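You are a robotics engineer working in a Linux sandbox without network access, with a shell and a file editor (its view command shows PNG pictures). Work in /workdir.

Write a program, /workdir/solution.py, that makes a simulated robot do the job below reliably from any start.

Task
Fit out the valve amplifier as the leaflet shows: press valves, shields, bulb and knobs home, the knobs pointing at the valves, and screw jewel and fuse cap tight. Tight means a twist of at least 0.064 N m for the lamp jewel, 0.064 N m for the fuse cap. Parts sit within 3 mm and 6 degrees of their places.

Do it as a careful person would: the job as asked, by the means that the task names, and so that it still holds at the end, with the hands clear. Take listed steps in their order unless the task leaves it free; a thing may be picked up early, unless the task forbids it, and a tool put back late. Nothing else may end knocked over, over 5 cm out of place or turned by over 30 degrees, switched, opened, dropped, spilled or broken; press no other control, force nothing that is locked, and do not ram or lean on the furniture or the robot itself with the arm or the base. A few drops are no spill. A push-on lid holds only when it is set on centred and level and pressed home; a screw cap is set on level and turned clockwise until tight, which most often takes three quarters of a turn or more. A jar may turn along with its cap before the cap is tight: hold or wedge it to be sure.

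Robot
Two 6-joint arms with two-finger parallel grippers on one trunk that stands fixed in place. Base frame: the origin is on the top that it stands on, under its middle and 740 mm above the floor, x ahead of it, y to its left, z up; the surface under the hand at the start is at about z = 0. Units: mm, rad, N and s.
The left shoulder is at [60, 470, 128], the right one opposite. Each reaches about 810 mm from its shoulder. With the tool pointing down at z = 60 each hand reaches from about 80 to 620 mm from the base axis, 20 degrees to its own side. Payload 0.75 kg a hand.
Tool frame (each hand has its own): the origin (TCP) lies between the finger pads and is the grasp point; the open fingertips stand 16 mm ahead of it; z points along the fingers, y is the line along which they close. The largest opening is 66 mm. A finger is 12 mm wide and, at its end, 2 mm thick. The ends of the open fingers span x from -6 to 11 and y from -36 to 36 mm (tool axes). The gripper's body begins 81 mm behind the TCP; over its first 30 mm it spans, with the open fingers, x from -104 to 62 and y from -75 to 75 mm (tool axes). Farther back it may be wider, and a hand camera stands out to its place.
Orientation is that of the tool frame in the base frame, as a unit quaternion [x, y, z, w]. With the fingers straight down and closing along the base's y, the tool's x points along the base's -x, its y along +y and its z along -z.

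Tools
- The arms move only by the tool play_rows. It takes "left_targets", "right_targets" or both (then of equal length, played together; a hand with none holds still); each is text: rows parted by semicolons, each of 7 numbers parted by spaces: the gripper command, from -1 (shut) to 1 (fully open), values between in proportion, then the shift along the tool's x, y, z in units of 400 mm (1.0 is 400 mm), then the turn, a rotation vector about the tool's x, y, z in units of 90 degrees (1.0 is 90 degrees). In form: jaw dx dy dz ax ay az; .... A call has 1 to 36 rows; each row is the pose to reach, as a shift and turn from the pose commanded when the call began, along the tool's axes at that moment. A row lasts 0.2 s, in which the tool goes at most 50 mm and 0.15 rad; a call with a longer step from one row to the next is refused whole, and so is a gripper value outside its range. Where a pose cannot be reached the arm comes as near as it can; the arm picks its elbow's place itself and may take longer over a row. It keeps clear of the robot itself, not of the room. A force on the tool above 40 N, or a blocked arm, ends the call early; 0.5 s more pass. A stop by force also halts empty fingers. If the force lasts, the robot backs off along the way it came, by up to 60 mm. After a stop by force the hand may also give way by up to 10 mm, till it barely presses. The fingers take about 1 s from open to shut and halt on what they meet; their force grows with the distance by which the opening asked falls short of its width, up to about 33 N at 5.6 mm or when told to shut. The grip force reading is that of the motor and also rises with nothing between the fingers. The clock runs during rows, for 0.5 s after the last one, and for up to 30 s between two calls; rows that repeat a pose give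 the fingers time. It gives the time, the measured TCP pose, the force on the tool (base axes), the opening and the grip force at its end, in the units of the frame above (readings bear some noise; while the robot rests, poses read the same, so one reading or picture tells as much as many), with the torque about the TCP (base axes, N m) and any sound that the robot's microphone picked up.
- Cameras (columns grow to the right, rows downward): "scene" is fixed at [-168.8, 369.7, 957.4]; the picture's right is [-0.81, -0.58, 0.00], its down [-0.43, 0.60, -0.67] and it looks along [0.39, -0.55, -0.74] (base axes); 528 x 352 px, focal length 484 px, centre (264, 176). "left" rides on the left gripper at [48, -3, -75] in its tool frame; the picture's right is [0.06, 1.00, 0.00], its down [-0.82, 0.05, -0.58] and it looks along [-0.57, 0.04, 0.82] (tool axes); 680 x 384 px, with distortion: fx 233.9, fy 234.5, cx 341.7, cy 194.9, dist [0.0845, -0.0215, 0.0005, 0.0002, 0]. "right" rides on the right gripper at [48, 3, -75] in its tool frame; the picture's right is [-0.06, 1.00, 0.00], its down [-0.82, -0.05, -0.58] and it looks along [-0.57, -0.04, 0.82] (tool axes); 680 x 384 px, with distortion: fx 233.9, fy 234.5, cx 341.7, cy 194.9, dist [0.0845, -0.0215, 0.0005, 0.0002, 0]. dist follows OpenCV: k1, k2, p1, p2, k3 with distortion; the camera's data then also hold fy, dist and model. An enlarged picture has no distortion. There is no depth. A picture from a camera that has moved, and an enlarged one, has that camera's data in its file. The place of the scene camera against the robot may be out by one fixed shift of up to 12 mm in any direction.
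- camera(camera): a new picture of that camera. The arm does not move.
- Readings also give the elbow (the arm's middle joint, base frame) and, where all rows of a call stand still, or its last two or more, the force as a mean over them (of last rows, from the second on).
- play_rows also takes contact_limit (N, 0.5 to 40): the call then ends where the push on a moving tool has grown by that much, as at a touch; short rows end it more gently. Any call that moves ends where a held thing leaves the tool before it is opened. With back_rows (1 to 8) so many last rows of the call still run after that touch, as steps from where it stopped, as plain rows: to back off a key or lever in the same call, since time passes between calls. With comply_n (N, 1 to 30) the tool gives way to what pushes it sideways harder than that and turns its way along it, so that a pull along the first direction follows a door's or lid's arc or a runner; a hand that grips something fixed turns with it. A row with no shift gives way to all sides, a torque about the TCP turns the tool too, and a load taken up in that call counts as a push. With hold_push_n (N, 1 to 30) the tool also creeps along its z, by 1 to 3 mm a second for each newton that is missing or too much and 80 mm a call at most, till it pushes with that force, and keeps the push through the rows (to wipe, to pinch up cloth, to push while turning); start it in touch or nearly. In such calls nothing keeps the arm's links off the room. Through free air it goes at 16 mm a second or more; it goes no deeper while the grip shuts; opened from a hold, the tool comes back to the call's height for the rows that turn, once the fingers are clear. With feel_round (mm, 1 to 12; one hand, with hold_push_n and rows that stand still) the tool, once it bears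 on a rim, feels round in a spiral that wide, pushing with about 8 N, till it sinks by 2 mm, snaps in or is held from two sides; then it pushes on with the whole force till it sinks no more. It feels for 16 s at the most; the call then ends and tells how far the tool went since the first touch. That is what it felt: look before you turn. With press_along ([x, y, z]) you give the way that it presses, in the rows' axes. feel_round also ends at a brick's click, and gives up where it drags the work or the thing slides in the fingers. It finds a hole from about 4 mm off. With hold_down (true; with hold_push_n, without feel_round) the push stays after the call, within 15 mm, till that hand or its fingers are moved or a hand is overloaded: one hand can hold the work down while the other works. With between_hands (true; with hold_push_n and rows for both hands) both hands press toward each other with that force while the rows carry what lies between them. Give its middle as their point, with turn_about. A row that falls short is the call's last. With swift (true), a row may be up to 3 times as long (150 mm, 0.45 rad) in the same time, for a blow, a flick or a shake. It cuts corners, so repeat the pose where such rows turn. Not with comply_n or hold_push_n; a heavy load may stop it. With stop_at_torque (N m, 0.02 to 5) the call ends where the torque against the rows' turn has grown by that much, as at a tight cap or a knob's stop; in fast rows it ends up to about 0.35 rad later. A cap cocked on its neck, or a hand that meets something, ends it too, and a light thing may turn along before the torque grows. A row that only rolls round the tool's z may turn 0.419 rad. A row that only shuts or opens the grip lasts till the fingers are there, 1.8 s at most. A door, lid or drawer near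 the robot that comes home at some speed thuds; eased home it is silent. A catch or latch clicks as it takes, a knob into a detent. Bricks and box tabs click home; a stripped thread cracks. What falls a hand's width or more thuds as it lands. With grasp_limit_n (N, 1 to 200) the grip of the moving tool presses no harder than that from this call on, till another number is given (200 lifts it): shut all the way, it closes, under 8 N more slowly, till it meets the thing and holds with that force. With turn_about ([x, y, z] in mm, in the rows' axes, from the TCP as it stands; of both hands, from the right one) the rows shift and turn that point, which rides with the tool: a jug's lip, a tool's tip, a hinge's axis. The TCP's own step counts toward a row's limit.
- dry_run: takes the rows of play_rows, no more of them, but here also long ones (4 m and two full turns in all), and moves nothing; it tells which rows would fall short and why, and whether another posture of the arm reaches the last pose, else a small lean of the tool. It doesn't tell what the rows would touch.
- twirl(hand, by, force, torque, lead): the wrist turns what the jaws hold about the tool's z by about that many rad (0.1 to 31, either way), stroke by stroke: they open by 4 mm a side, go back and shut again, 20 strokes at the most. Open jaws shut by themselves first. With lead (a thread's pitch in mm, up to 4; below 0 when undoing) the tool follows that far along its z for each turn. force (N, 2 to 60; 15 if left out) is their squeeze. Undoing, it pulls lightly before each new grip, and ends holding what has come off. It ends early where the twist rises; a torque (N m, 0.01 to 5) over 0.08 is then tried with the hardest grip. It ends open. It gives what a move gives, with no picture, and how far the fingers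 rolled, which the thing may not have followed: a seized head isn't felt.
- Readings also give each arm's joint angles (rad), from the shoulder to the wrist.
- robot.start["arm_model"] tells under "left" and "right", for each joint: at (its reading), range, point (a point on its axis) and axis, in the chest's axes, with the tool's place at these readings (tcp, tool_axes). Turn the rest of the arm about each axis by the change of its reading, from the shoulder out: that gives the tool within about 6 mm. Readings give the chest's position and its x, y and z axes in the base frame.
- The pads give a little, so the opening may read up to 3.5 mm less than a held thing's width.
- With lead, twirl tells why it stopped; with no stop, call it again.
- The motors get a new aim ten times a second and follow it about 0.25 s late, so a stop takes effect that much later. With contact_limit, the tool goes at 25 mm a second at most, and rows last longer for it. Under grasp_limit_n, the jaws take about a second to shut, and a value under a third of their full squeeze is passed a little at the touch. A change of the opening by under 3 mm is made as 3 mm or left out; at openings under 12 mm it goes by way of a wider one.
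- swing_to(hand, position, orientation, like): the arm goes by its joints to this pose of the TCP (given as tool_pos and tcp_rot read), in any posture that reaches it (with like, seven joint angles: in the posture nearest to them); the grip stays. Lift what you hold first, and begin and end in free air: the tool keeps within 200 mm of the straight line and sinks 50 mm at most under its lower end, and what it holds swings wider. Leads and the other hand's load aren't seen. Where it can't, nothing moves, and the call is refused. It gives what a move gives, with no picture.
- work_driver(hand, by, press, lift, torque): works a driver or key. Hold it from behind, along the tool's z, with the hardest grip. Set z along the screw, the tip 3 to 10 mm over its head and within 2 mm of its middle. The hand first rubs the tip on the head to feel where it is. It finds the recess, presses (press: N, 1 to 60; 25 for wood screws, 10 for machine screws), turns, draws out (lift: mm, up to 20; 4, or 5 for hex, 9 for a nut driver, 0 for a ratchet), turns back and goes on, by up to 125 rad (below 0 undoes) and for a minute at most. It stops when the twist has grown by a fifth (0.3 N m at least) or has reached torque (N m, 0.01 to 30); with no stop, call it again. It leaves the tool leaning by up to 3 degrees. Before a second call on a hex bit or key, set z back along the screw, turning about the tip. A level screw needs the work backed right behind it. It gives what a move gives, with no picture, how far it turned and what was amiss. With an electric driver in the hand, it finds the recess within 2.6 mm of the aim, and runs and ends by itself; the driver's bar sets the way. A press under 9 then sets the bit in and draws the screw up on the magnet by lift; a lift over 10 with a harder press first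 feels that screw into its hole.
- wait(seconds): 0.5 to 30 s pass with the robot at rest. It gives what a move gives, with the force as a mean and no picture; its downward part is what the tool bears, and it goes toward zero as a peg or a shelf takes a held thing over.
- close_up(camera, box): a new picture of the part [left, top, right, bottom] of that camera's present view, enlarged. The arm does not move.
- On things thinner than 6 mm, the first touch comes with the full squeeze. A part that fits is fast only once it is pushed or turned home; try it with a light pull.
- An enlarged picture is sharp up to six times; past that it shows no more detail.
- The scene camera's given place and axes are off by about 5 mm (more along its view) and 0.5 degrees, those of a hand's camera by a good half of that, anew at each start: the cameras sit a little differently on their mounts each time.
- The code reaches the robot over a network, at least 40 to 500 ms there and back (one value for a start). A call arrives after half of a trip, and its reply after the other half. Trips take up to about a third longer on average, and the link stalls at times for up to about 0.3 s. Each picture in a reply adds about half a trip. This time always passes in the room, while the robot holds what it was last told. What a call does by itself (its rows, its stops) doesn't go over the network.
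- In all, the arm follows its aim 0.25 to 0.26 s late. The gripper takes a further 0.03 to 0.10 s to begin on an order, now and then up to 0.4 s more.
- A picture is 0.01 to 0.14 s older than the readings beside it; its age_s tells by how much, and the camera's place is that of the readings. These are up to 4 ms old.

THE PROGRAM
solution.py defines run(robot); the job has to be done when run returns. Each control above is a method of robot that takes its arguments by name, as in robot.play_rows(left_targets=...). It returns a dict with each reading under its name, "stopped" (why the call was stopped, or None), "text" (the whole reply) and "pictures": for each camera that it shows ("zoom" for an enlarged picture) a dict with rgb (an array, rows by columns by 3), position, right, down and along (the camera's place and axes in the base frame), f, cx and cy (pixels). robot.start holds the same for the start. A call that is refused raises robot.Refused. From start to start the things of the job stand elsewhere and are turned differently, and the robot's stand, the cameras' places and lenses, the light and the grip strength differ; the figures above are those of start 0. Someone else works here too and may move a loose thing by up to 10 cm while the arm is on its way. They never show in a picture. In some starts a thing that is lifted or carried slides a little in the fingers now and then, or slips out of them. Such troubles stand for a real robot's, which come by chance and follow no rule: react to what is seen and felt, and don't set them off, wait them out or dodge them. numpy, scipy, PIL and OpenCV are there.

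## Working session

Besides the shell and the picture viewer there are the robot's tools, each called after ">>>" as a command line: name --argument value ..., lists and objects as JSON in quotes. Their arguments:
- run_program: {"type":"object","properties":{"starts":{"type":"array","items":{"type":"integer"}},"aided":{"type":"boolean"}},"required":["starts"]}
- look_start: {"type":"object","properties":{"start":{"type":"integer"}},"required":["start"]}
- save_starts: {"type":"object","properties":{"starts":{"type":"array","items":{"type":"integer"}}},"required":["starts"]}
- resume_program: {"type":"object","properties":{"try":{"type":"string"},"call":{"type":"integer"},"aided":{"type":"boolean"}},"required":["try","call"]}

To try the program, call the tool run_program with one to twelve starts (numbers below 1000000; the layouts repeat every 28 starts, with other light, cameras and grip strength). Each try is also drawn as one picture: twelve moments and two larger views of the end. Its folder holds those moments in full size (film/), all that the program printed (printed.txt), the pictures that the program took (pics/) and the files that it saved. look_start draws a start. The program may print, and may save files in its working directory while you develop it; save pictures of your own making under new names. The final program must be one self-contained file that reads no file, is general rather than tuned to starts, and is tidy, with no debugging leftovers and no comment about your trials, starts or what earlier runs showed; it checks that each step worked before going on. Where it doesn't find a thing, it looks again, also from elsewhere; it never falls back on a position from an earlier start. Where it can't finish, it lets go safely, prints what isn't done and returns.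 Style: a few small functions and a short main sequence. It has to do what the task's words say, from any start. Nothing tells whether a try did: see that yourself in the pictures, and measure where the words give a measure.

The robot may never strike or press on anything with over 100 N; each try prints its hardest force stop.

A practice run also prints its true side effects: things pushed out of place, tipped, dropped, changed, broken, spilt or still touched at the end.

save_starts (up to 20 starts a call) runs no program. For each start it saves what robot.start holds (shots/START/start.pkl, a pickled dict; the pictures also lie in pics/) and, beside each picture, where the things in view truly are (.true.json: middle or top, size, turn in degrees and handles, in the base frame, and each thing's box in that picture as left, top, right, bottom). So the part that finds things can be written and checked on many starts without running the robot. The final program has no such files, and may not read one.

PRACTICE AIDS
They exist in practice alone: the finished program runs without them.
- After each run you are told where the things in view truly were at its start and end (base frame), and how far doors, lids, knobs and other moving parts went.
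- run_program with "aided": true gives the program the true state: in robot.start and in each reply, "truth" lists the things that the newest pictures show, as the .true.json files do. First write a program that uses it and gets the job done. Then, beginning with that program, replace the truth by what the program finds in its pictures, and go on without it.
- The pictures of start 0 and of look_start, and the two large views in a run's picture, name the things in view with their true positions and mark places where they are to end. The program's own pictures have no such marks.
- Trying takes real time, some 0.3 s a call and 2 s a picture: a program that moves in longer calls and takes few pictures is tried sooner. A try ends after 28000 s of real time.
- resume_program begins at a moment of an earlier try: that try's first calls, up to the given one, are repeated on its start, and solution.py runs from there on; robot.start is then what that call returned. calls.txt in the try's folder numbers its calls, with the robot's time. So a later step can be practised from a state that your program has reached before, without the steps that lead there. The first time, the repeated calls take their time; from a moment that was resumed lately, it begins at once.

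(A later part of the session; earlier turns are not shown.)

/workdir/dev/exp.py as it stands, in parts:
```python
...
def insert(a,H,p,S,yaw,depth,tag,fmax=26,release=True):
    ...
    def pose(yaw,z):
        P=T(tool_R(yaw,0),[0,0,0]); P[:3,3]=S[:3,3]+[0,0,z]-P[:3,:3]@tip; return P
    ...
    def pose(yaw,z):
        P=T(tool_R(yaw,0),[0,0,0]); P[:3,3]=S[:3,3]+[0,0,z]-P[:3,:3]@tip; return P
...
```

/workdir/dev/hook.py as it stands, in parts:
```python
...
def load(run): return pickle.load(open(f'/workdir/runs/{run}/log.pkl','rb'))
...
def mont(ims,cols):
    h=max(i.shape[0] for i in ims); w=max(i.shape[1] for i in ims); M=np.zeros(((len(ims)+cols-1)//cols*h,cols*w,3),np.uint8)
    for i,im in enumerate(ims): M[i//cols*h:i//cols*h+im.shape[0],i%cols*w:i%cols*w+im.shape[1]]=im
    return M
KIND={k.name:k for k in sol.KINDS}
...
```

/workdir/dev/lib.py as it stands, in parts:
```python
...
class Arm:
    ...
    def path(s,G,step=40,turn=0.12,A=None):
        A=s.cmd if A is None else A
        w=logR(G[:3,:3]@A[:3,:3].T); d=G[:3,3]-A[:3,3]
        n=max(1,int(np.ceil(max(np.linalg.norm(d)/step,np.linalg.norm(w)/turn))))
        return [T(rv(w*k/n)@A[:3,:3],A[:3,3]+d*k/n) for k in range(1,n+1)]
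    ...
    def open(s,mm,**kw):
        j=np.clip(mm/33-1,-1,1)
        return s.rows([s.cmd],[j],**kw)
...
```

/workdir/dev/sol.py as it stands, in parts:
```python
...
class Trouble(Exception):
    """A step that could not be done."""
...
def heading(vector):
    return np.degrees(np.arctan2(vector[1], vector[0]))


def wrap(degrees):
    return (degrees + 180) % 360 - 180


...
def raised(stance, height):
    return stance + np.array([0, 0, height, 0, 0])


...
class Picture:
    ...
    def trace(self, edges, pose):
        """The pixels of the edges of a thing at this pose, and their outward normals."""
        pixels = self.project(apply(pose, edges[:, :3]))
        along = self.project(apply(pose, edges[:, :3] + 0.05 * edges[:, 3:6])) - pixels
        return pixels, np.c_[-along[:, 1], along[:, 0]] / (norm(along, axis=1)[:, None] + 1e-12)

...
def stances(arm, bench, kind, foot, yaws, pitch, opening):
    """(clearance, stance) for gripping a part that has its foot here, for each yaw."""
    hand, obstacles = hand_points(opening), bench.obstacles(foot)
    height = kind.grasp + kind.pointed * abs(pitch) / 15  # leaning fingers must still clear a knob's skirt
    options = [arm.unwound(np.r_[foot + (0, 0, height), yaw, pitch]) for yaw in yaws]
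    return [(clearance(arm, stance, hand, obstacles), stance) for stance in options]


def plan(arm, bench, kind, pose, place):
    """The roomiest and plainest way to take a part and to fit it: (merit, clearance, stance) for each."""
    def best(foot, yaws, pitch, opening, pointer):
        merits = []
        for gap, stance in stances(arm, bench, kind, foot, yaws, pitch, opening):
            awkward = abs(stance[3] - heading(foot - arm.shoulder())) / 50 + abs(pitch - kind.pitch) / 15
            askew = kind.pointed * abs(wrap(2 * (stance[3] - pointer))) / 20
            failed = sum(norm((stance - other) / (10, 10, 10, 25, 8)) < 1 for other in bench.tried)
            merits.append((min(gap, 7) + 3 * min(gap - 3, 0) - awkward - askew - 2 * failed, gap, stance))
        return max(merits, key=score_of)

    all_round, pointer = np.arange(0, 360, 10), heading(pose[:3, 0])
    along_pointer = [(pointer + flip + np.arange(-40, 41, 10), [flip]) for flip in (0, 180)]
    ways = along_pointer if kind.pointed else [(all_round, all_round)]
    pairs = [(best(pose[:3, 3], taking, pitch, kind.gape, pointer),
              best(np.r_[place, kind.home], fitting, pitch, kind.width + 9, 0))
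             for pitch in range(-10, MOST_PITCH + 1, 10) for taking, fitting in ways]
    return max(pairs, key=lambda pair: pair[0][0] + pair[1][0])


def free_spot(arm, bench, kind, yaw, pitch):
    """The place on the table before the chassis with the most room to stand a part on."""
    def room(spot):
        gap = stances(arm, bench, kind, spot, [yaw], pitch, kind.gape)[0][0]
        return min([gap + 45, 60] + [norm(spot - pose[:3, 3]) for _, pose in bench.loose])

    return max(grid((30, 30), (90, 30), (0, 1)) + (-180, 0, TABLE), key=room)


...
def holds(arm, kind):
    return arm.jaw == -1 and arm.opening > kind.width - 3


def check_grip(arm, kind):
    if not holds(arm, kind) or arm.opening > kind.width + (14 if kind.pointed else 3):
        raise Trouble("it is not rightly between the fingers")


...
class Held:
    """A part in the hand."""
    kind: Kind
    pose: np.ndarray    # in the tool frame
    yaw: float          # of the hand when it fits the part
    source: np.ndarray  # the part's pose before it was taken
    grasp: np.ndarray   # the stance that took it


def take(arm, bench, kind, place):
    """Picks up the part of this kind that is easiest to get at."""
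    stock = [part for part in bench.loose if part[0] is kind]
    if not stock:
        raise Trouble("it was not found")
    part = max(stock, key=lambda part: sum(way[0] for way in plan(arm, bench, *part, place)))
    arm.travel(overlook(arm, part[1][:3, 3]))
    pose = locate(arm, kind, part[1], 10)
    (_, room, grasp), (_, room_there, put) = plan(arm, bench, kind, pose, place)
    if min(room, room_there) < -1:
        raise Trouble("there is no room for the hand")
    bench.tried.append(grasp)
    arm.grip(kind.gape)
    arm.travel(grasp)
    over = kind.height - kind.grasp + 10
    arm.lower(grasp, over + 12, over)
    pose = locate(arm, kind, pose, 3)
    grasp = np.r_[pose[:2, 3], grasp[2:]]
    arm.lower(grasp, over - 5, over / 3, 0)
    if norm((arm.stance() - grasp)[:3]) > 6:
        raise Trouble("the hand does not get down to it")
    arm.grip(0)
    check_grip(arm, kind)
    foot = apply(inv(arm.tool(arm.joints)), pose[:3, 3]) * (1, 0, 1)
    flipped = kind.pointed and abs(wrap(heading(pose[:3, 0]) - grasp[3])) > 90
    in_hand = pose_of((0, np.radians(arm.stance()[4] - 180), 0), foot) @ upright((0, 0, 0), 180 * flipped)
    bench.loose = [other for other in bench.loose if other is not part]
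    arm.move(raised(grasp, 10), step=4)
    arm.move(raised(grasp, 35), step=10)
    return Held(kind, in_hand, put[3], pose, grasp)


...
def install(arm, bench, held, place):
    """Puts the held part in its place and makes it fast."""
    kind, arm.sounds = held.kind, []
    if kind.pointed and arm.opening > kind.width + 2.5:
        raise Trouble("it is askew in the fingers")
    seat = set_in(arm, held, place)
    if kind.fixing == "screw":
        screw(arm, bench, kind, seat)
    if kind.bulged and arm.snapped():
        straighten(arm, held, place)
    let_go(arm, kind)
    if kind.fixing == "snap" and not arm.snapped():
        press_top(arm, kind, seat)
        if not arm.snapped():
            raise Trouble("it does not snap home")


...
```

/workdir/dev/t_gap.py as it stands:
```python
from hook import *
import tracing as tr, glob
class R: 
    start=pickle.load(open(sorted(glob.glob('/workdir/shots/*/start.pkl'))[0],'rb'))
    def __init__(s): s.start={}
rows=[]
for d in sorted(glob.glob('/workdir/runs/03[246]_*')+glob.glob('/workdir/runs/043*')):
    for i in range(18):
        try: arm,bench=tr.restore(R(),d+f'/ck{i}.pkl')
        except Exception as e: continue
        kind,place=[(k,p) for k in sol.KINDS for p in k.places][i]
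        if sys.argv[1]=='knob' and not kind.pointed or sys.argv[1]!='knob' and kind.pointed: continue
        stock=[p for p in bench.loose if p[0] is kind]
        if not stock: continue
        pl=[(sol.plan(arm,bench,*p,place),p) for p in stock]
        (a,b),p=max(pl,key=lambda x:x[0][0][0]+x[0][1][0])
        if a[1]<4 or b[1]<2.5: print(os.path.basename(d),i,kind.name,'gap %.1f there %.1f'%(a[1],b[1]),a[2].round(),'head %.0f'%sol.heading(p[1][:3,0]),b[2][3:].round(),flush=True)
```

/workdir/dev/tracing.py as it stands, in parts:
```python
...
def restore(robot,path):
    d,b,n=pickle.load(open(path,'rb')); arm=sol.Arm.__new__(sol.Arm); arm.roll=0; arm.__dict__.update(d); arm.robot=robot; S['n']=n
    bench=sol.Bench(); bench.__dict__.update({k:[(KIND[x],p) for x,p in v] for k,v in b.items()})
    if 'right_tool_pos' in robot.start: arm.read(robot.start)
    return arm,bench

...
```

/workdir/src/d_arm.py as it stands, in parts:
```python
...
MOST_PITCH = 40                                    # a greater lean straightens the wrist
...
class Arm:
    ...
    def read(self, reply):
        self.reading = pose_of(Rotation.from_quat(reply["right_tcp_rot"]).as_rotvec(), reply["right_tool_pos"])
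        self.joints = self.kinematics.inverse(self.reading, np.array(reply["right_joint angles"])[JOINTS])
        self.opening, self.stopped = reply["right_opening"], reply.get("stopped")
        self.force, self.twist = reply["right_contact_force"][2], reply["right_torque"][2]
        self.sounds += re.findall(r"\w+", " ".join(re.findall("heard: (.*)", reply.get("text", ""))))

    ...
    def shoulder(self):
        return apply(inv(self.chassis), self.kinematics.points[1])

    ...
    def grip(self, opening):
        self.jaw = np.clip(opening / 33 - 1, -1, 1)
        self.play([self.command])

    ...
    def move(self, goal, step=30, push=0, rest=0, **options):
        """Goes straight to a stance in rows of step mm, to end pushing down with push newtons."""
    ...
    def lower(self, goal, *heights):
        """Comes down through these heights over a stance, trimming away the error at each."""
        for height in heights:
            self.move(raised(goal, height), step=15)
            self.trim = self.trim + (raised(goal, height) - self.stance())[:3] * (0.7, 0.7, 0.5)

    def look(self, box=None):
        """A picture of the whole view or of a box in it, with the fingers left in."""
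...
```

```bash
cd /workdir; python - <<'E'
import sys; sys.path.insert(0,'dev')
from hook import *
for run in ('043_start23','043_start27','036_start2019'):
    T={}
    for r in load(run)[:14]:
        for t in r['truth'] or []: T[(t['name'],tuple(t['centre']))]=t
    T=list(T.values())
    for nm,parts in (('valve block',('small valve','power valve','rectifier valve')),('spares board',('valve shield','pilot bulb','lamp jewel','glass fuse','fuse cap'))):
        b=[t for t in T if t['name']==nm]
        if not b: continue
        b=b[0]; a=np.radians(b['yaw']); Rm=np.array([[np.cos(a),np.sin(a)],[-np.sin(a),np.cos(a)]])
        print(b,[(t['name'][:9],(Rm@(np.array(t['centre'][:2])-b['centre'][:2])).round().tolist()) for t in T if t['name'] in parts])
print(set(t['name'] for t in T))
E
cat dev/t_mover.py | head -40; python dev/t_mover.py 2>&1 | tail -40
```

```text
{'name': 'spares board', 'centre': [335.0, -447.0, 10.0], 'size': [100.0, 230.0, 20.0], 'yaw': -72.0, 'tilt': 0, 'foot_top_z': [0.0, 20.0]} [('valve shi', [26.0, -81.0]), ('valve shi', [26.0, -0.0]), ('valve shi', [27.0, 80.0]), ('lamp jewe', [-28.0, -30.0]), ('glass fus', [-27.0, 30.0]), ('fuse cap', [-27.0, 90.0]), ('pilot bul', [-28.0, -90.0])]
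{'spares board', 'lamp jewel', 'rectifier valve', 'ukulele leaflet', 'pointer knob', 'pilot bulb', 'glass fuse', 'small valve', 'power valve', 'amplifier leaflet', 'valve shield', 'fuse cap'}
from hook import *
import glob,re
from numpy.linalg import norm
for d in sorted(sum([glob.glob('/workdir/runs/'+a+'*') for a in sys.argv[1:]],[])):
    T=open(d+'/trace.txt').read()
    if 'not where' not in T and 'not found' not in T: continue
    L=load(os.path.basename(d)); seen=[]
    for r in L:
        for t in r['truth'] or []:
            c=np.array(t['centre'])
            if t['name'] in TRUE or 'board' in t['name'] or 'block' in t['name']:
                if c[2]<58 and not any(n==t['name'] and norm(c-o)<2.5 for n,o in seen):
                    if r['n']>30: print(d[-9:],r['n'],r['tag'],t['name'],c,t['yaw'],t['tilt'],'nearest old',min([(round(norm(c-o)),o.tolist()) for n,o in seen if n==t['name']],default=None))
                    seen.append((t['name'],c))
```

```bash
cd /workdir; python - <<'E'
import sys,glob; sys.path.insert(0,'dev')
from hook import *
# distance of every knob sighting (start places and moved ones) from the blocks
res=[]; shown=0
for d in sorted(glob.glob('runs/03[246]_*')+glob.glob('runs/043*')+glob.glob('runs/028*')):
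    run=os.path.basename(d); T={}
    try: L=load(run)
    except Exception: continue
    for r in L:
        for t in r['truth'] or []: T.setdefault((t['name'],tuple(np.round(np.array(t['centre'])/4))),dict(t,n=r['n']))
    T=list(T.values())
    for b in [t for t in T if t['name'] in('valve block','spares board')]:
        a=np.radians(b['yaw']); Rm=np.array([[np.cos(a),np.sin(a)],[-np.sin(a),np.cos(a)]])
        if b['name']=='valve block' and not shown:
            shown=1; print(b,[(t['name'][:9],(Rm@(np.array(t['centre'][:2])-b['centre'][:2])).round().tolist()) for t in T if t['name'] in('small valve','power valve','rectifier valve') and t['centre'][2]<60])
        for t in T:
            if t['name']=='pointer knob' and t['centre'][2]<12:
                l=np.abs(Rm@(np.array(t['centre'][:2])-b['centre'][:2]))-np.array(b['size'][:2])/2
                res.append((round(np.linalg.norm(np.maximum(l,0))),run,b['name'],t['n'],t['centre']))
for r in sorted(res)[:25]: print(r)
E
python dev/t_mover.py 028 032 034 036 2>&1 | grep -v "board\|block" | cut -c1-170 | tail -40
```

```text
{'name': 'valve block', 'centre': [376.0, 6.0, 10.0], 'size': [100.0, 230.0, 20.0], 'yaw': -87.0, 'tilt': 0, 'foot_top_z': [0.0, 20.0], 'n': 18} [('small val', [29.0, -85.0]), ('small val', [28.0, 1.0]), ('small val', [28.0, 86.0]), ('power val', [-25.0, -85.0]), ('power val', [-26.0, -1.0]), ('rectifier', [-27.0, 85.0])]
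(69, '032_start57', 'spares board', 3, [244.0, -323.0, 8.0])
(69, '034_start1037', 'spares board', 3, [244.0, -323.0, 8.0])
(69, '034_start1126', 'valve block', 3, [230.0, -95.0, 8.0])
(93, '036_start2109', 'spares board', 3, [156.0, -271.0, 8.0])
(103, '032_start57', 'valve block', 3, [175.0, -103.0, 8.0])
(103, '034_start1037', 'valve block', 3, [175.0, -103.0, 8.0])
(111, '034_start1126', 'spares board', 3, [282.0, -269.0, 8.0])
(116, '036_start2109', 'spares board', 3, [245.0, -254.0, 8.0])
(123, '028_start39', 'spares board', 3, [195.0, -285.0, 8.0])
(123, '032_start39', 'spares board', 3, [195.0, -285.0, 8.0])
(124, '032_start57', 'valve block', 3, [271.0, -174.0, 8.0])
(124, '034_start1037', 'valve block', 3, [271.0, -174.0, 8.0])
(131, '032_start57', 'spares board', 3, [229.0, -263.0, 8.0])
(131, '034_start1037', 'spares board', 3, [229.0, -263.0, 8.0])
(134, '034_start1126', 'valve block', 3, [205.0, -155.0, 8.0])
(137, '028_start39', 'spares board', 3, [256.0, -258.0, 8.0])
(137, '032_start39', 'spares board', 3, [256.0, -258.0, 8.0])
(141, '028_start39', 'spares board', 726, [180.0, -272.0, 8.0])
(152, '036_start2109', 'spares board', 3, [196.0, -209.0, 8.0])
(160, '034_start1126', 'spares board', 3, [247.0, -222.0, 8.0])
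(165, '028_start31', 'spares board', 858, [184.0, -270.0, 8.0])
(166, '028_start31', 'spares board', 893, [181.0, -270.0, 8.0])
(167, '028_start31', 'spares board', 3, [208.0, -260.0, 8.0])
(167, '028_start31', 'spares board', 3, [284.0, -235.0, 8.0])
(167, '028_start31', 'spares board', 967, [180.0, -269.0, 8.0])
8_start33 759 lookout pointer knob [ 178. -178.    8.] -32.0 0 nearest old (12, [181.0, -190.0, 8.0])
8_start33 829 lookout pointer knob [ 181. -179.    8.] -60.0 0 nearest old (3, [178.0, -178.0, 8.0])
8_start33 865 take pointer knob [ 269. -215.    8.] -68.0 0 nearest old (69, [258.0, -147.0, 8.0])
8_start39 726 lookout pointer knob [ 180. -272.    8.] -91.0 0 nearest old (20, [195.0, -285.0, 8.0])
2_start32 685 take pointer knob [ 251. -130.    8.] -90.0 0 nearest old (77, [230.0, -204.0, 8.0])
2_start36 718 take pointer knob [232. -94.   8.] -110.0 0 nearest old (65, [244.0, -158.0, 8.0])
2_start39 661 take pointer knob [ 158. -141.    8.] -69.0 0 nearest old (46, [193.0, -111.0, 8.0])
2_start57 414 take lamp jewel [ 368. -425.   20.] -79.0 0 nearest old (73, [297.0, -408.0, 20.0])
start1037 506 hover fuse cap [ 395. -440.   17.] -78.0 0 nearest old (55, [415.0, -389.0, 17.0])
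start1066 537 take fuse cap [ 364. -463.   17.] -96.0 0 nearest old (79, [437.0, -432.0, 17.0])
4_start47 682 hover fuse cap [ 396. -451.   17.] -106.0 0 nearest old (3, [393.0, -450.0, 17.0])
start2079 394 take lamp jewel [ 414. -479.   20.] -94.0 0 nearest old (59, [436.0, -424.0, 20.0])
start2079 499 hover fuse cap [ 558. -402.   17.] -79.0 0 nearest old (4, [554.0, -402.0, 17.0])
start2169 446 lookout rectifier valve [414.  28.  37.] -56.0 85 nearest old (34, [438.0, 42.0, 57.0])
start2169 762 take pointer knob [ 146. -186.    8.] -48.0 0 nearest old (77, [220.0, -208.0, 8.0])
```

```bash
cd /workdir; awk '{d=$2-p; p=$2; printf "%s:%.1f%s ", $1,d,($4=="play_rows"?"":"["$4"]")}' runs/042_start27/calls.txt | tr ' ' '\n' | sed -n '335,520p' | tr '\n' ' '; echo; awk '/^== 9 /,/^== 10 /' runs/043_start27/trace.txt | cut -c1-200; awk '/^== 17 /,/^== 18 /' runs/036_start2140/trace.txt | cut -c1-200 | head -20
```

```text
335:0.9 336:0.8 337:0.9 338:0.9 339:0.9 340:0.8 341:0.9 342:0.9 343:1.1 344:0.8 345:1.1 346:1.1 347:1.5 348:0.9 349:0.9 350:0.8 351:1.9 352:2.3 353:1.8 354:1.9 355:0.1[close_up] 356:2.2 357:1.3 358:2.3 359:0.9 360:0.2[close_up] 361:1.0 362:0.9 363:0.9 364:1.3 365:1.3 366:1.3 367:1.7 368:1.9 369:1.9 370:0.9 371:0.9 372:0.8 373:0.9 374:0.8 375:0.9 376:0.9 377:0.9 378:1.0 379:0.9 380:0.8 381:0.9 382:0.9 383:1.2 384:1.7 385:1.5 386:1.1 387:1.8 388:0.9 389:0.8 390:0.9 391:0.9 392:18.8 393:1.1 394:1.7 395:1.5 396:0.8[swing_to] 397:1.1 398:1.9 399:0.9 400:0.8 401:0.9 402:0.9 403:18.8 404:1.1 405:1.1 406:1.1 407:1.7 408:1.5 409:0.9[swing_to] 410:1.1 411:1.9 412:0.9 413:0.9 414:0.8 415:0.9 416:12.1 417:0.8 418:1.1 419:1.1 420:0.9 421:0.8 422:0.9 423:2.1 424:1.5 425:0.8[swing_to] 426:1.1 427:1.9 428:0.9 429:0.9 430:0.9 431:0.8 432:7.3 433:0.9 434:1.1 435:1.0 436:1.1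 437:1.7 438:1.4 439:0.9[swing_to] 440:1.1 441:1.9 442:0.8 443:0.9 444:0.9 445:0.9 446:9.1 447:0.9 448:1.2 449:1.1 450:1.9 451:1.5 452:0.8[swing_to] 453:1.1 454:1.9 455:0.8 456:0.9 457:0.9 458:0.9 459:6.3 460:1.1 461:1.1 462:0.8 463:0.9 464:0.9 465:1.7 466:1.4 467:0.9[swing_to] 468:1.1 469:1.9 470:0.8 471:1.0 472:1.1 473:0.9 474:4.4 475:0.9 476:1.1 477:1.0 478:1.7 479:1.7 480:0.8[swing_to] 481:1.9 482:2.7 483:0.9 484:0.9 485:0.8 486:0.9 487:0.9 488:0.9 489:0.8 490:0.9 491:0.9 492:0.8 493:0.9 494:0.8 495:0.9 496:0.9 497:0.8 498:0.9 499:2.2 500:1.5 501:1.7 502:1.0 503:4.4 504:0.2[close_up] 505:7.6 506:0.1[close_up] 507:20.4 508:0.2[close_up] 509:2.3 510:2.1 511:2.3 512:0.9 513:0.1[close_up] 514:1.0 515:0.9 516:0.8 517:1.1 518:1.3 519:1.2 520:1.7 
== 9 call 360 t 517
bulb (-56.1, -91)
    361 take z 132.0 yaw 31 err 1.2 1.6 8.0 0.5 1.4 push 0 F [ 1  1 -2] T -0.02 o 44.2
    362 take z 128.2 yaw 11 err 1.4 0.7 4.2 0.1 0.9 push 0 F [4 1 2] T 0.03 o 44.2
  pic40 take like 0.85 crisp 0.99 at [-111.1 -221.3  -43.5] head 0 tilt 0.0
  pic40 take like 0.85 crisp 0.99 at [-111.1 -221.3  -43.5] head 0 tilt 0.0
    365 take z 128.0 yaw 10 err 0.3 -0.5 4.0 0.1 1.0 push 0 F [4 0 2] T -0.05 o 22.2
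    366 take z 10.3 yaw 10 err 4.8 0.4 4.8 0.0 1.2 push 0 F [0 0 2] T 0.02 o 22.2
    367 take z -3.4 yaw 10 err 1.5 0.1 3.1 -0.0 1.2 push 0 F [0 0 2] T 0.02 o 22.2
  pic41 take like 0.95 crisp 1.00 at [-111.1 -221.1  -43.5] head 0 tilt 0.0
  pic41 take like 0.95 crisp 1.00 at [-111.1 -221.1  -43.5] head 0 tilt 0.0
    369 take z -10.0 yaw 10 err 0.2 1.2 1.5 -0.0 1.2 push 0 F [0 0 2] T 0.00 o 22.2
    370 take z -17.0 yaw 10 err 0.2 2.0 0.8 -0.1 1.2 push 0 F [ 0 -1  3] T -0.03 o 22.2
    371 take z -23.3 yaw 10 err -1.0 1.2 0.2 0.1 1.2 push 0 F [0 0 2] T 0.02 o 22.2
    grip 0 err [-1.5  0.8 -0.7] o 8.9
    373 take z -14.6 yaw 10 err 0.4 -1.0 -1.1 0.3 1.1 push 0 F [-1  0 -4] T 0.03 o 8.8
    374 take z 11.3 yaw 10 err 0.3 -0.7 -0.2 0.2 1.1 push 0 F [ 1  0 -4] T 0.02 o 8.8
  took, opening 8.8 held [ 5.3  0.  31.2] grasp [-111. -221.  -24.   10.   10.] yaw 20 head 0
    375 hover z 127.0 yaw 10 err -0.4 1.1 3.0 0.3 1.1 push 0 F [ 0  0 -3] T 0.02 o 8.8
    376 hover z 131.0 yaw 20 err 1.0 -1.4 7.0 0.0 1.0 push 0 F [-4 -3 -2] T 0.01 o 8.8
    377 hover z 53.6 yaw 20 err 2.1 0.4 7.6 -0.0 1.1 push 0 F [1 0 2] T -0.01 o 8.8
    378 hover z 34.7 yaw 20 err 1.8 0.5 3.7 -0.1 1.1 push 0 F [0 0 2] T 0.01 o 8.8
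  seat [ 0.   0.   0.  20.  10.9] tip [ 5.3  0.  31.2] opening 8.8 TRUE -0.6,0.2,0.0/2
    380 lead z 25.6 yaw 20 err 0.9 0.2 1.6 -0.2 1.1 push 0 F [1 1 2] T -0.01 o 8.8
    381 lead z 19.3 yaw 20 err 0.2 -0.0 0.3 -0.2 1.1 push 0 F [1 0 2] T -0.02 o 8.8
    382 lead z 14.0 yaw 20 err 0.5 0.3 -0.0 -0.2 1.3 push 0 F [1 0 2] T -0.03 o 8.8
    383 lead z 13.4 yaw 20 err 0.8 0.4 0.9 -0.2 1.1 push 0 F [1 0 2] T -0.03 o 8.8
    384 lead z 11.1 yaw 20 err -0.3 0.0 0.1 -0.2 1.1 push 0 F [ 1 -1  2] T -0.02 o 8.8
    385 lead z 9.3 yaw 20 err -0.0 0.0 -0.2 -0.2 1.1 push 0 F [1 0 2] T -0.06 o 8.8
    386 lead z 8.7 yaw 20 err 0.4 0.2 0.7 -0.2 1.1 push 0 F [1 0 2] T -0.01 o 8.8
    387 lead z 7.3 yaw 20 err -0.0 0.4 0.8 -0.2 1.4 push 0 F [1 1 4] T -0.02 o 8.8
    388 lead z 4.7 yaw 20 err 0.2 0.2 -0.3 0.0 1.1 push 0 F [2 0 3] T -0.01 o 8.8
  led in
    389 press z 2.8 yaw 20 err 0.3 0.5 0.8 0.0 1.0 push 0 F [0 1 3] T 0.03 o 8.8
    390 press z -0.4 yaw 20 err 0.5 0.6 0.6 0.2 1.1 push 0 F [ 0 -1  3] T -0.02 o 8.8
    391 press z -0.8 yaw 20 err 1.0 0.9 3.2 0.2 1.3 push 0 F [-3 -2 14] T -0.05 o 8.8
    392 heard: snap
    392 press z -2.0 yaw 20 err 1.1 0.4 2.0 0.1 1.6 push 15 F [ 0  0 22] T -0.01 o 8.8
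    393 letgo z -2.0 yaw 20 err 1.1 0.4 2.0 0.0 1.6 push 0 F [-2 -2 14] T -0.05 o 8.8
    395 letgo z 42.5 yaw 20 err -0.7 0.6 0.2 0.1 1.2 push 0 F [ 1  0 -3] T 0.05 o 17.8
== 10 call 395 t 558
== 17 call 756 t 1114
knob (-56.1, -48)
    757 take z 125.3 yaw -6 err -1.6 0.6 1.3 -0.1 0.2 push 0 F [ 2  0 -2] T 0.05 o 19.1
    758 take z 124.0 yaw 53 err 0.1 -0.3 0.0 0.1 0.0 push 0 F [-2 -2  0] T 0.00 o 19.1
  pic70 take like 0.84 crisp 0.88 at [-92.8  46.1 -51.5] head -51 tilt 0.0
  pic70 take like 0.84 crisp 0.88 at [-92.8  46.1 -51.5] head -51 tilt 0.0
    761 take z 124.3 yaw -11 err -0.6 0.4 0.3 0.2 -0.1 push 0 F [-1 -4 -1] T 0.08 o 27.0
    762 take z -11.5 yaw -11 err -1.6 -0.0 0.0 0.1 -0.3 push 0 F [0 1 1] T -0.08 o 27.0
    763 take z -23.0 yaw -11 err -1.3 0.2 0.5 0.1 -0.4 push 0 F [0 1 3] T -0.09 o 27.0
  pic71 take like 0.68 crisp 0.79 at [-91.1  44.9 -51.5] head -51 tilt 0.0
  pic71 take like 0.68 crisp 0.79 at [-91.1  44.9 -51.5] head -51 tilt 0.0
    765 take z -28.8 yaw -11 err 0.5 0.5 -0.3 0.1 -0.4 push 0 F [0 2 2] T -0.11 o 27.0
    766 take z -32.0 yaw -11 err 0.4 0.1 0.5 0.2 -0.3 push 0 F [0 1 2] T -0.14 o 27.0
    767 take z -36.4 yaw -11 err 0.4 -0.4 0.6 0.1 -0.3 push 0 F [0 1 2] T -0.09 o 27.0
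    grip 0 err [ 0.  -0.6 -0.2] o 3.5
TROUBLE knob: it is not rightly between the fingers
    770 letgo z -14.2 yaw -11 err 0.5 0.4 -0.7 -0.2 -0.0 push 0 F [ 0  0 -4] T 0.09 o 19.4
    771 letgo z 123.7 yaw -11 err 0.0 0.8 -0.3 0.1 0.1 push 0 F [ 0  0 -3] T 0.00 o 19.4
    773 letgo z 124.9 yaw -11 err 0.2 0.8 0.9 0.0 -0.1 push 0 F [ 0  0 -3] T 0.08 o 19.4
    774 lookout z 242.1 yaw 0 err 0.9 0.6 2.1 0.1 0.2 push 0 F [-1  0 -4] T 0.01 o 19.4
```

```bash
cd /workdir; ls runs/042_start27/pics/*.png | xargs -n1 basename | sed -n '38,54p' | tr '\n' ' '; python - <<'E'
import glob,cv2,numpy as np,sys
sys.path.insert(0,'dev')
from hook import mont
f=sorted(glob.glob('runs/042_start27/pics/*.png'),key=lambda s:int(s.split('/')[-1].split('_')[0]))
f=[x for x in f if 350<int(x.split('/')[-1].split('_')[0])<600]
ims=[]
for x in f[:9]:
    im=cv2.imread(x); cv2.putText(im,x.split('/')[-1],(5,25),0,.9,(255,255,0),2); ims.append(cv2.resize(im,None,fx=.8,fy=.8))
cv2.imwrite('view/a.png',mont(ims,3))
E
```

```text
552_zoom.png 554_zoom.png 557_zoom.png 562_zoom.png 592_zoom.png 597_zoom.png 674_zoom.png 679_zoom.png 714_zoom.png 719_zoom.png 798_zoom.png 803_zoom.png 814_zoom.png 833_zoom.png 838_zoom.png 849_zoom.png 867_zoom.png 
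```

View /workdir/view/a.png

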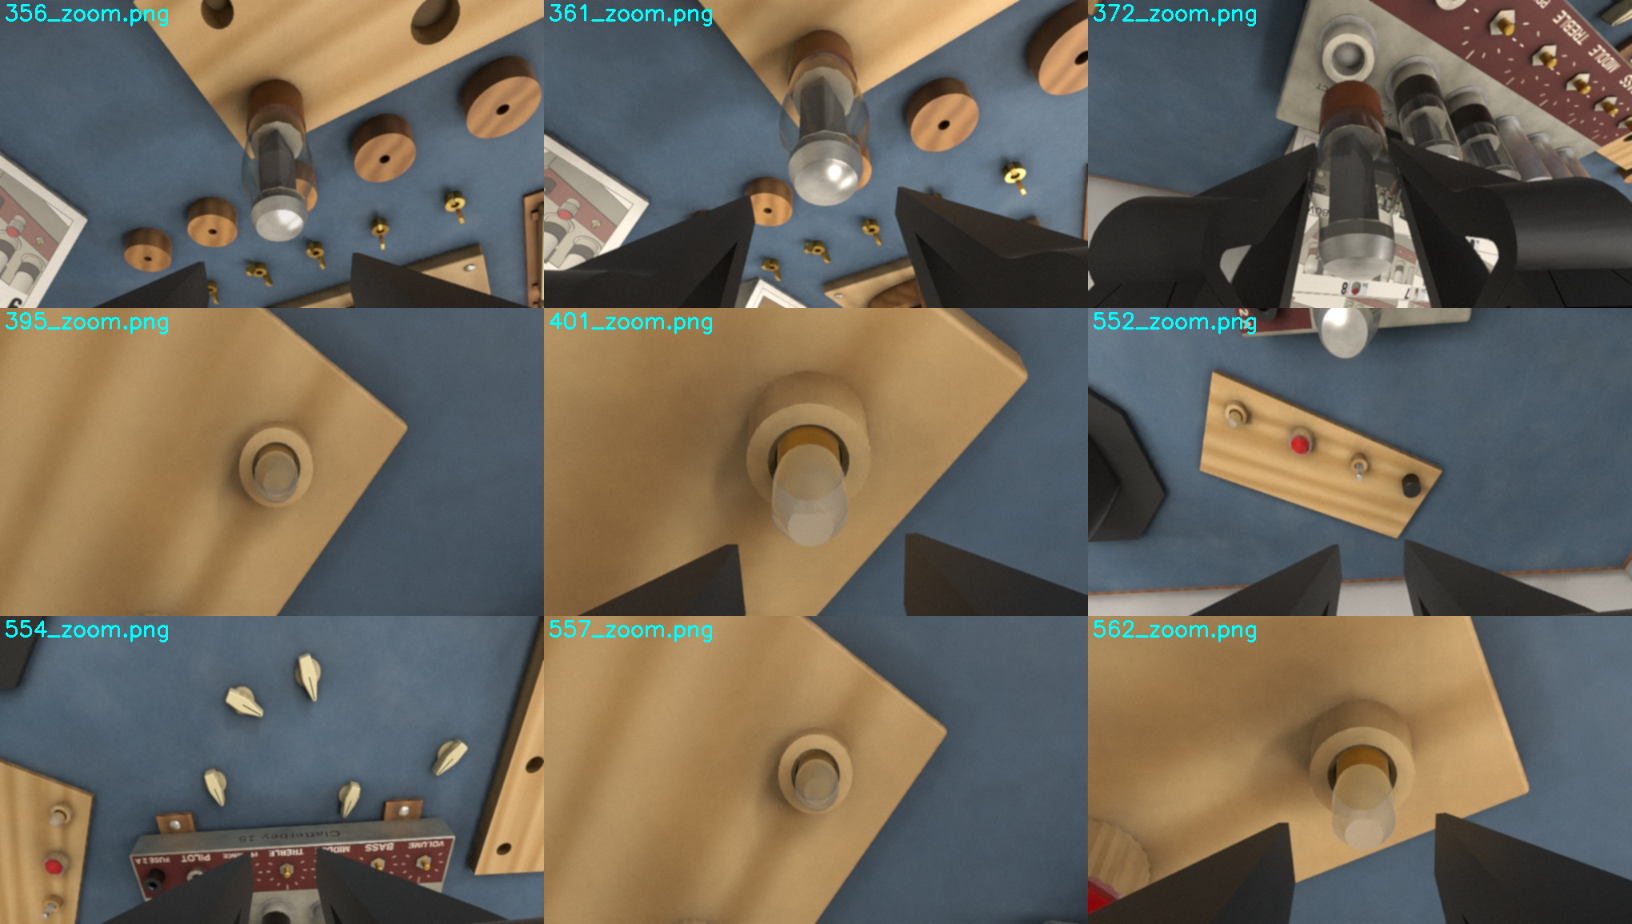

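```bash
cd /workdir; cp -r src old/src_042; python - <<'E'
def sub(f,a,b):
    s=open(f).read(); assert s.count(a)==1,(f,a,s.count(a)); open(f,'w').write(s.replace(a,b))
s=open('src/f_plan.py').read(); a=s.index("def plan("); b=s.index("def free_spot")
s=s[:a]+'''def plan(arm, bench, kind, pose, place):
    """The roomiest and plainest way to take a part and to fit it: (merit, clearance, stance, opening) for each.

    A knob is taken by its sides or, to get it out of a spot with no room for that, by its ends.
    """
    def best(foot, yaws, pitch, opening, pointer):
        merits = []
        for gap, stance in stances(arm, bench, kind, foot, yaws, pitch, opening):
            awkward = abs(stance[3] - heading(foot - arm.shoulder())) / 50 + abs(pitch - kind.pitch) / 15
            askew = kind.pointed * abs(wrap(4 * (stance[3] - pointer))) / 40 + 5 * (opening > kind.gape)
            failed = sum(norm((stance - other) / (10, 10, 10, 25, 8)) < 1 for other in bench.tried)
            merits.append((min(gap, 7) + 3 * min(gap - 3, 0) - awkward - askew - 3 * failed, gap, stance, opening))
        return max(merits, key=score_of)

    all_round, pointer = np.arange(0, 360, 10), heading(pose[:3, 0])
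    ways = [(all_round, kind.gape, all_round)]
    if kind.pointed:
        ways = [(pointer + flip + turn + np.arange(-40, 41, 10), gape, [flip])
                for flip in (0, 180) for turn, gape in ((0, kind.gape), (90, 2 * kind.radius + 8))]
    pairs = [(best(pose[:3, 3], taking, pitch, gape, pointer),
              best(np.r_[place, kind.home], fitting, pitch, kind.width + 9, 0))
             for pitch in range(-10, MOST_PITCH + 1, 10) for taking, gape, fitting in ways]
    return max(pairs, key=lambda pair: pair[0][0] + pair[1][0])


'''+s[b:]
open('src/f_plan.py','w').write(s)
sub('src/f_plan.py',"stances(arm, bench, kind, spot, [yaw], pitch, kind.gape)","stances(arm, bench, kind, spot, [yaw], pitch, arm.opening + 9)")
sub('src/g_take.py',"    if not holds(arm, kind) or arm.opening > kind.width + (14 if kind.pointed else 3):","    if not holds(arm, kind) or arm.opening > kind.width + 3 and not kind.pointed:")
sub('src/g_take.py',"    grasp: np.ndarray   # the stance that took it\n","    grasp: np.ndarray   # the stance that took it\n    askew: bool         # whether it has to be put down and taken anew\n")
sub('src/g_take.py',"(_, room, grasp), (_, room_there, put) = plan","(_, room, grasp, gape), (_, room_there, put, _) = plan")
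sub('src/g_take.py',"    if min(room, room_there) < -1:","    if min(room, room_there) < 0:")
sub('src/g_take.py',"    arm.grip(kind.gape)\n","    arm.grip(gape)\n")
sub('src/g_take.py',"    return Held(kind, in_hand, put[3], pose, grasp)","    askew = kind.pointed and (gape > kind.gape or arm.opening > kind.width + 2.5)\n    return Held(kind, in_hand, put[3], pose, grasp, askew)")
sub('src/h_fit.py','''    if kind.pointed and arm.opening > kind.width + 2.5:
        raise Trouble("it is askew in the fingers")''','''    if held.askew:
        raise Trouble("it is not square in the fingers")''')
sub('src/d_arm.py','''            self.move(raised(goal, height), step=15)
''','''            self.move(raised(goal, height), step=15)
            if self.stopped or self.force > 25:
                raise Trouble("the hand has met something on its way down")
''')
E
python dev/build.py; awk 'length>120' dev/sol.py
python - <<'E'
import re,glob
F=[]
for f in glob.glob('/workdir/runs/03[2-6]*/trace.txt')+glob.glob('/workdir/runs/043*/trace.txt'):
    for l in open(f):
        m=re.match(r'\s+\d+ (take|hover|down|top|straight|screw) z .* push 0 F \[\s*(-?\d+)\s+(-?\d+)\s+(-?\d+)\]',l)
        if m: F.append((int(m[4]),f[14:28],l.strip()[:100]))
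F.sort(reverse=True)
for x in F[:8]: print(x)
print(len(F))
E
cd dev; sed -i 's/a\[1\]<4 or/a[1]<5 or a[3]>kind.gape or/; s/a\[2\].round(),/a[2].round(),a[3],/' t_gap.py; sed -i "s/03\[246\]_\*/036_*/" t_gap.py;  OMP_NUM_THREADS=1 timeout 550 python t_gap.py knob; rm -f trace.txt
```

```text
1134 lines
(28, '043_start23/tr', '761 take z -0.1 yaw 26 err -0.6 0.8 10.7 -0.7 1.1 push 0 F [-19 -18  28] T -0.59 o 28.5')
(7, '043_start27/tr', '358 straight z 61.6 yaw 30 err -1.0 -0.9 -0.0 0.2 0.8 push 0 F [-4 -3  7] T 0.05 o 34.2')
(6, '043_start23/tr', '347 straight z 61.5 yaw 30 err -0.1 -0.0 0.0 0.4 0.2 push 0 F [-3 -1  6] T -0.01 o 35.2')
(6, '043_start23/tr', '346 straight z 61.5 yaw 30 err -0.1 -0.1 0.0 0.4 0.2 push 0 F [-3 -1  6] T -0.01 o 35.2')
(5, '043_start23/tr', '345 straight z 61.5 yaw 30 err -0.1 -0.1 0.0 0.4 0.2 push 0 F [-3 -1  5] T -0.05 o 35.2')
(5, '034_start1097/', '282 hover z 134.9 yaw 70 err -5.1 -19.8 10.9 0.3 1.8 push 0 F [ 4 10  5] T -0.01 o 27.6')
(4, '043_start27/tr', '406 take z -30.0 yaw 0 err 0.6 0.5 0.5 0.1 1.1 push 0 F [0 0 4] T 0.00 o 32.8')
(4, '043_start27/tr', '357 straight z 61.6 yaw 30 err -1.1 -0.9 0.0 0.3 0.8 push 0 F [-3 -2  4] T 0.03 o 34.2')
11331
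036_start2140 16 knob gap 11.7 there 7.9 [-111.  -42.  -39.  180.    0.] 46 head 90 [0. 0.]
036_start2140 17 knob gap 3.5 there 11.6 [-92.  46. -37. -11.  30.] 27.3 head -51 [-0. 30.]
036_start2198 17 knob gap 2.7 there 11.6 [-92.   5. -37. -12.  30.] 27.3 head -52 [-0. 30.]
043_start23 17 knob gap -2.9 there 7.5 [-92.  20. -39.  57.   0.] 27.3 head 67 [-0.  0.]
```

```bash
cd /workdir/dev; cat > /tmp/g.py <<'E'
import sys; sys.path.insert(0,'/workdir/dev')
from hook import *
import tracing as tr
class R:
    def __init__(s): s.start={}
arm,bench=tr.restore(R(),'/workdir/runs/043_start23/ck17.pkl'); k=KIND['knob']; P=bench.loose[0][1]; print(P[:3,3],sol.heading(P[:3,0]))
yaws=np.arange(-40,41,10)
print(yaws)
for op in (46,42,34,27):
  print(op)
  for pitch in (10,20,30,40):
    print(pitch,np.array([g for g,_ in sol.stances(arm,bench,k,P[:3,3],yaws,pitch,op)]).round(1))
E
cd /tmp; python /tmp/g.py
```

```text
[-91.71  20.23 -51.5 ] 67.0494037584239
[-40 -30 -20 -10   0  10  20  30  40]
46
10 [-5.5 -5.5 -2.  -2.  -1.4 -2.  -4.4 -4.9 -5.3]
20 [-5.7 -2.  -2.  -2.   4.1 -2.  -2.  -2.2 -4.6]
30 [-2.  -2.  -2.   1.6  5.8  1.6 -2.  -2.  -2.5]
40 [-2.  -2.  -2.   1.4  5.7  1.4 -2.  -2.  -2. ]
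42
10 [-5.2 -5.4 -2.  -2.  -1.4 -2.  -5.2 -5.3 -5. ]
20 [-4.9 -2.  -2.  -2.   4.1 -2.  -2.  -2.  -5.2]
30 [-2.  -2.  -2.   1.9  5.8  1.9 -2.  -2.  -2. ]
40 [-2.  -2.  -1.8  1.8  5.7  1.8 -1.8 -2.  -2. ]
34
10 [-4.7 -4.5 -4.8 -2.  -1.4 -2.  -3.7 -5.3 -5. ]
20 [-4.5 -2.  -2.  -1.4  4.1 -1.4 -2.  -2.  -4.4]
30 [-2.  -2.  -1.1  2.6  5.8  2.6 -1.1 -2.  -2. ]
40 [-2.  -2.  -0.4  2.5  5.7  2.5 -0.4 -2.  -2. ]
27
10 [-3.5 -5.6 -4.2 -2.  -1.4 -2.  -3.1 -6.5 -5.1]
20 [-4.8 -2.  -2.  -0.8  4.1 -0.8 -2.  -2.4 -3.9]
30 [-2.  -2.   0.1  3.2  5.8  3.2  0.1 -2.  -2. ]
40 [-2.  -1.3  0.8  3.1  5.7  3.1  0.8 -1.3 -2. ]
```

```bash
cd /tmp; cat >> /tmp/g.py <<'E'
print(sol.plan(arm,bench,k,P,k.places[4]))
import inspect; print(inspect.getsource(sol.plan))
E
python /tmp/g.py | tail -32
```

```text
30 [-2.  -2.  -1.1  2.6  5.8  2.6 -1.1 -2.  -2. ]
40 [-2.  -2.  -0.4  2.5  5.7  2.5 -0.4 -2.  -2. ]
27
10 [-3.5 -5.6 -4.2 -2.  -1.4 -2.  -3.1 -6.5 -5.1]
20 [-4.8 -2.  -2.  -0.8  4.1 -0.8 -2.  -2.4 -3.9]
30 [-2.  -2.   0.1  3.2  5.8  3.2  0.1 -2.  -2. ]
40 [-2.  -1.3  0.8  3.1  5.7  3.1  0.8 -1.3 -2. ]
((np.float64(-21.751179966589767), np.float64(-2.904734215921365), array([-91.71,  20.23, -39.  ,  57.05,   0.  ]), 27.3), (np.float64(6.230136260729185), np.float64(7.5089876430270905), array([-56.1, -48. ,  15.9,  -0. ,   0. ]), 19.3))
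def plan(arm, bench, kind, pose, place):
    """The roomiest and plainest way to take a part and to fit it: (merit, clearance, stance, opening) for each.

    A knob is taken by its sides or, to get it out of a spot with no room for that, by its ends.
    """
    def best(foot, yaws, pitch, opening, pointer):
        merits = []
        for gap, stance in stances(arm, bench, kind, foot, yaws, pitch, opening):
            awkward = abs(stance[3] - heading(foot - arm.shoulder())) / 50 + abs(pitch - kind.pitch) / 15
            askew = kind.pointed * abs(wrap(4 * (stance[3] - pointer))) / 40 + 5 * (opening > kind.gape)
            failed = sum(norm((stance - other) / (10, 10, 10, 25, 8)) < 1 for other in bench.tried)
            merits.append((min(gap, 7) + 3 * min(gap - 3, 0) - awkward - askew - 3 * failed, gap, stance, opening))
        return max(merits, key=score_of)

    all_round, pointer = np.arange(0, 360, 10), heading(pose[:3, 0])
    ways = [(all_round, kind.gape, all_round)]
    if kind.pointed:
        ways = [(pointer + flip + turn + np.arange(-40, 41, 10), gape, [flip])
                for flip in (0, 180) for turn, gape in ((0, kind.gape), (90, 2 * kind.radius + 8))]
    pairs = [(best(pose[:3, 3], taking, pitch, gape, pointer),
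              best(np.r_[place, kind.home], fitting, pitch, kind.width + 9, 0))
             for pitch in range(-10, MOST_PITCH + 1, 10) for taking, gape, fitting in ways]
    return max(pairs, key=lambda pair: pair[0][0] + pair[1][0])
```

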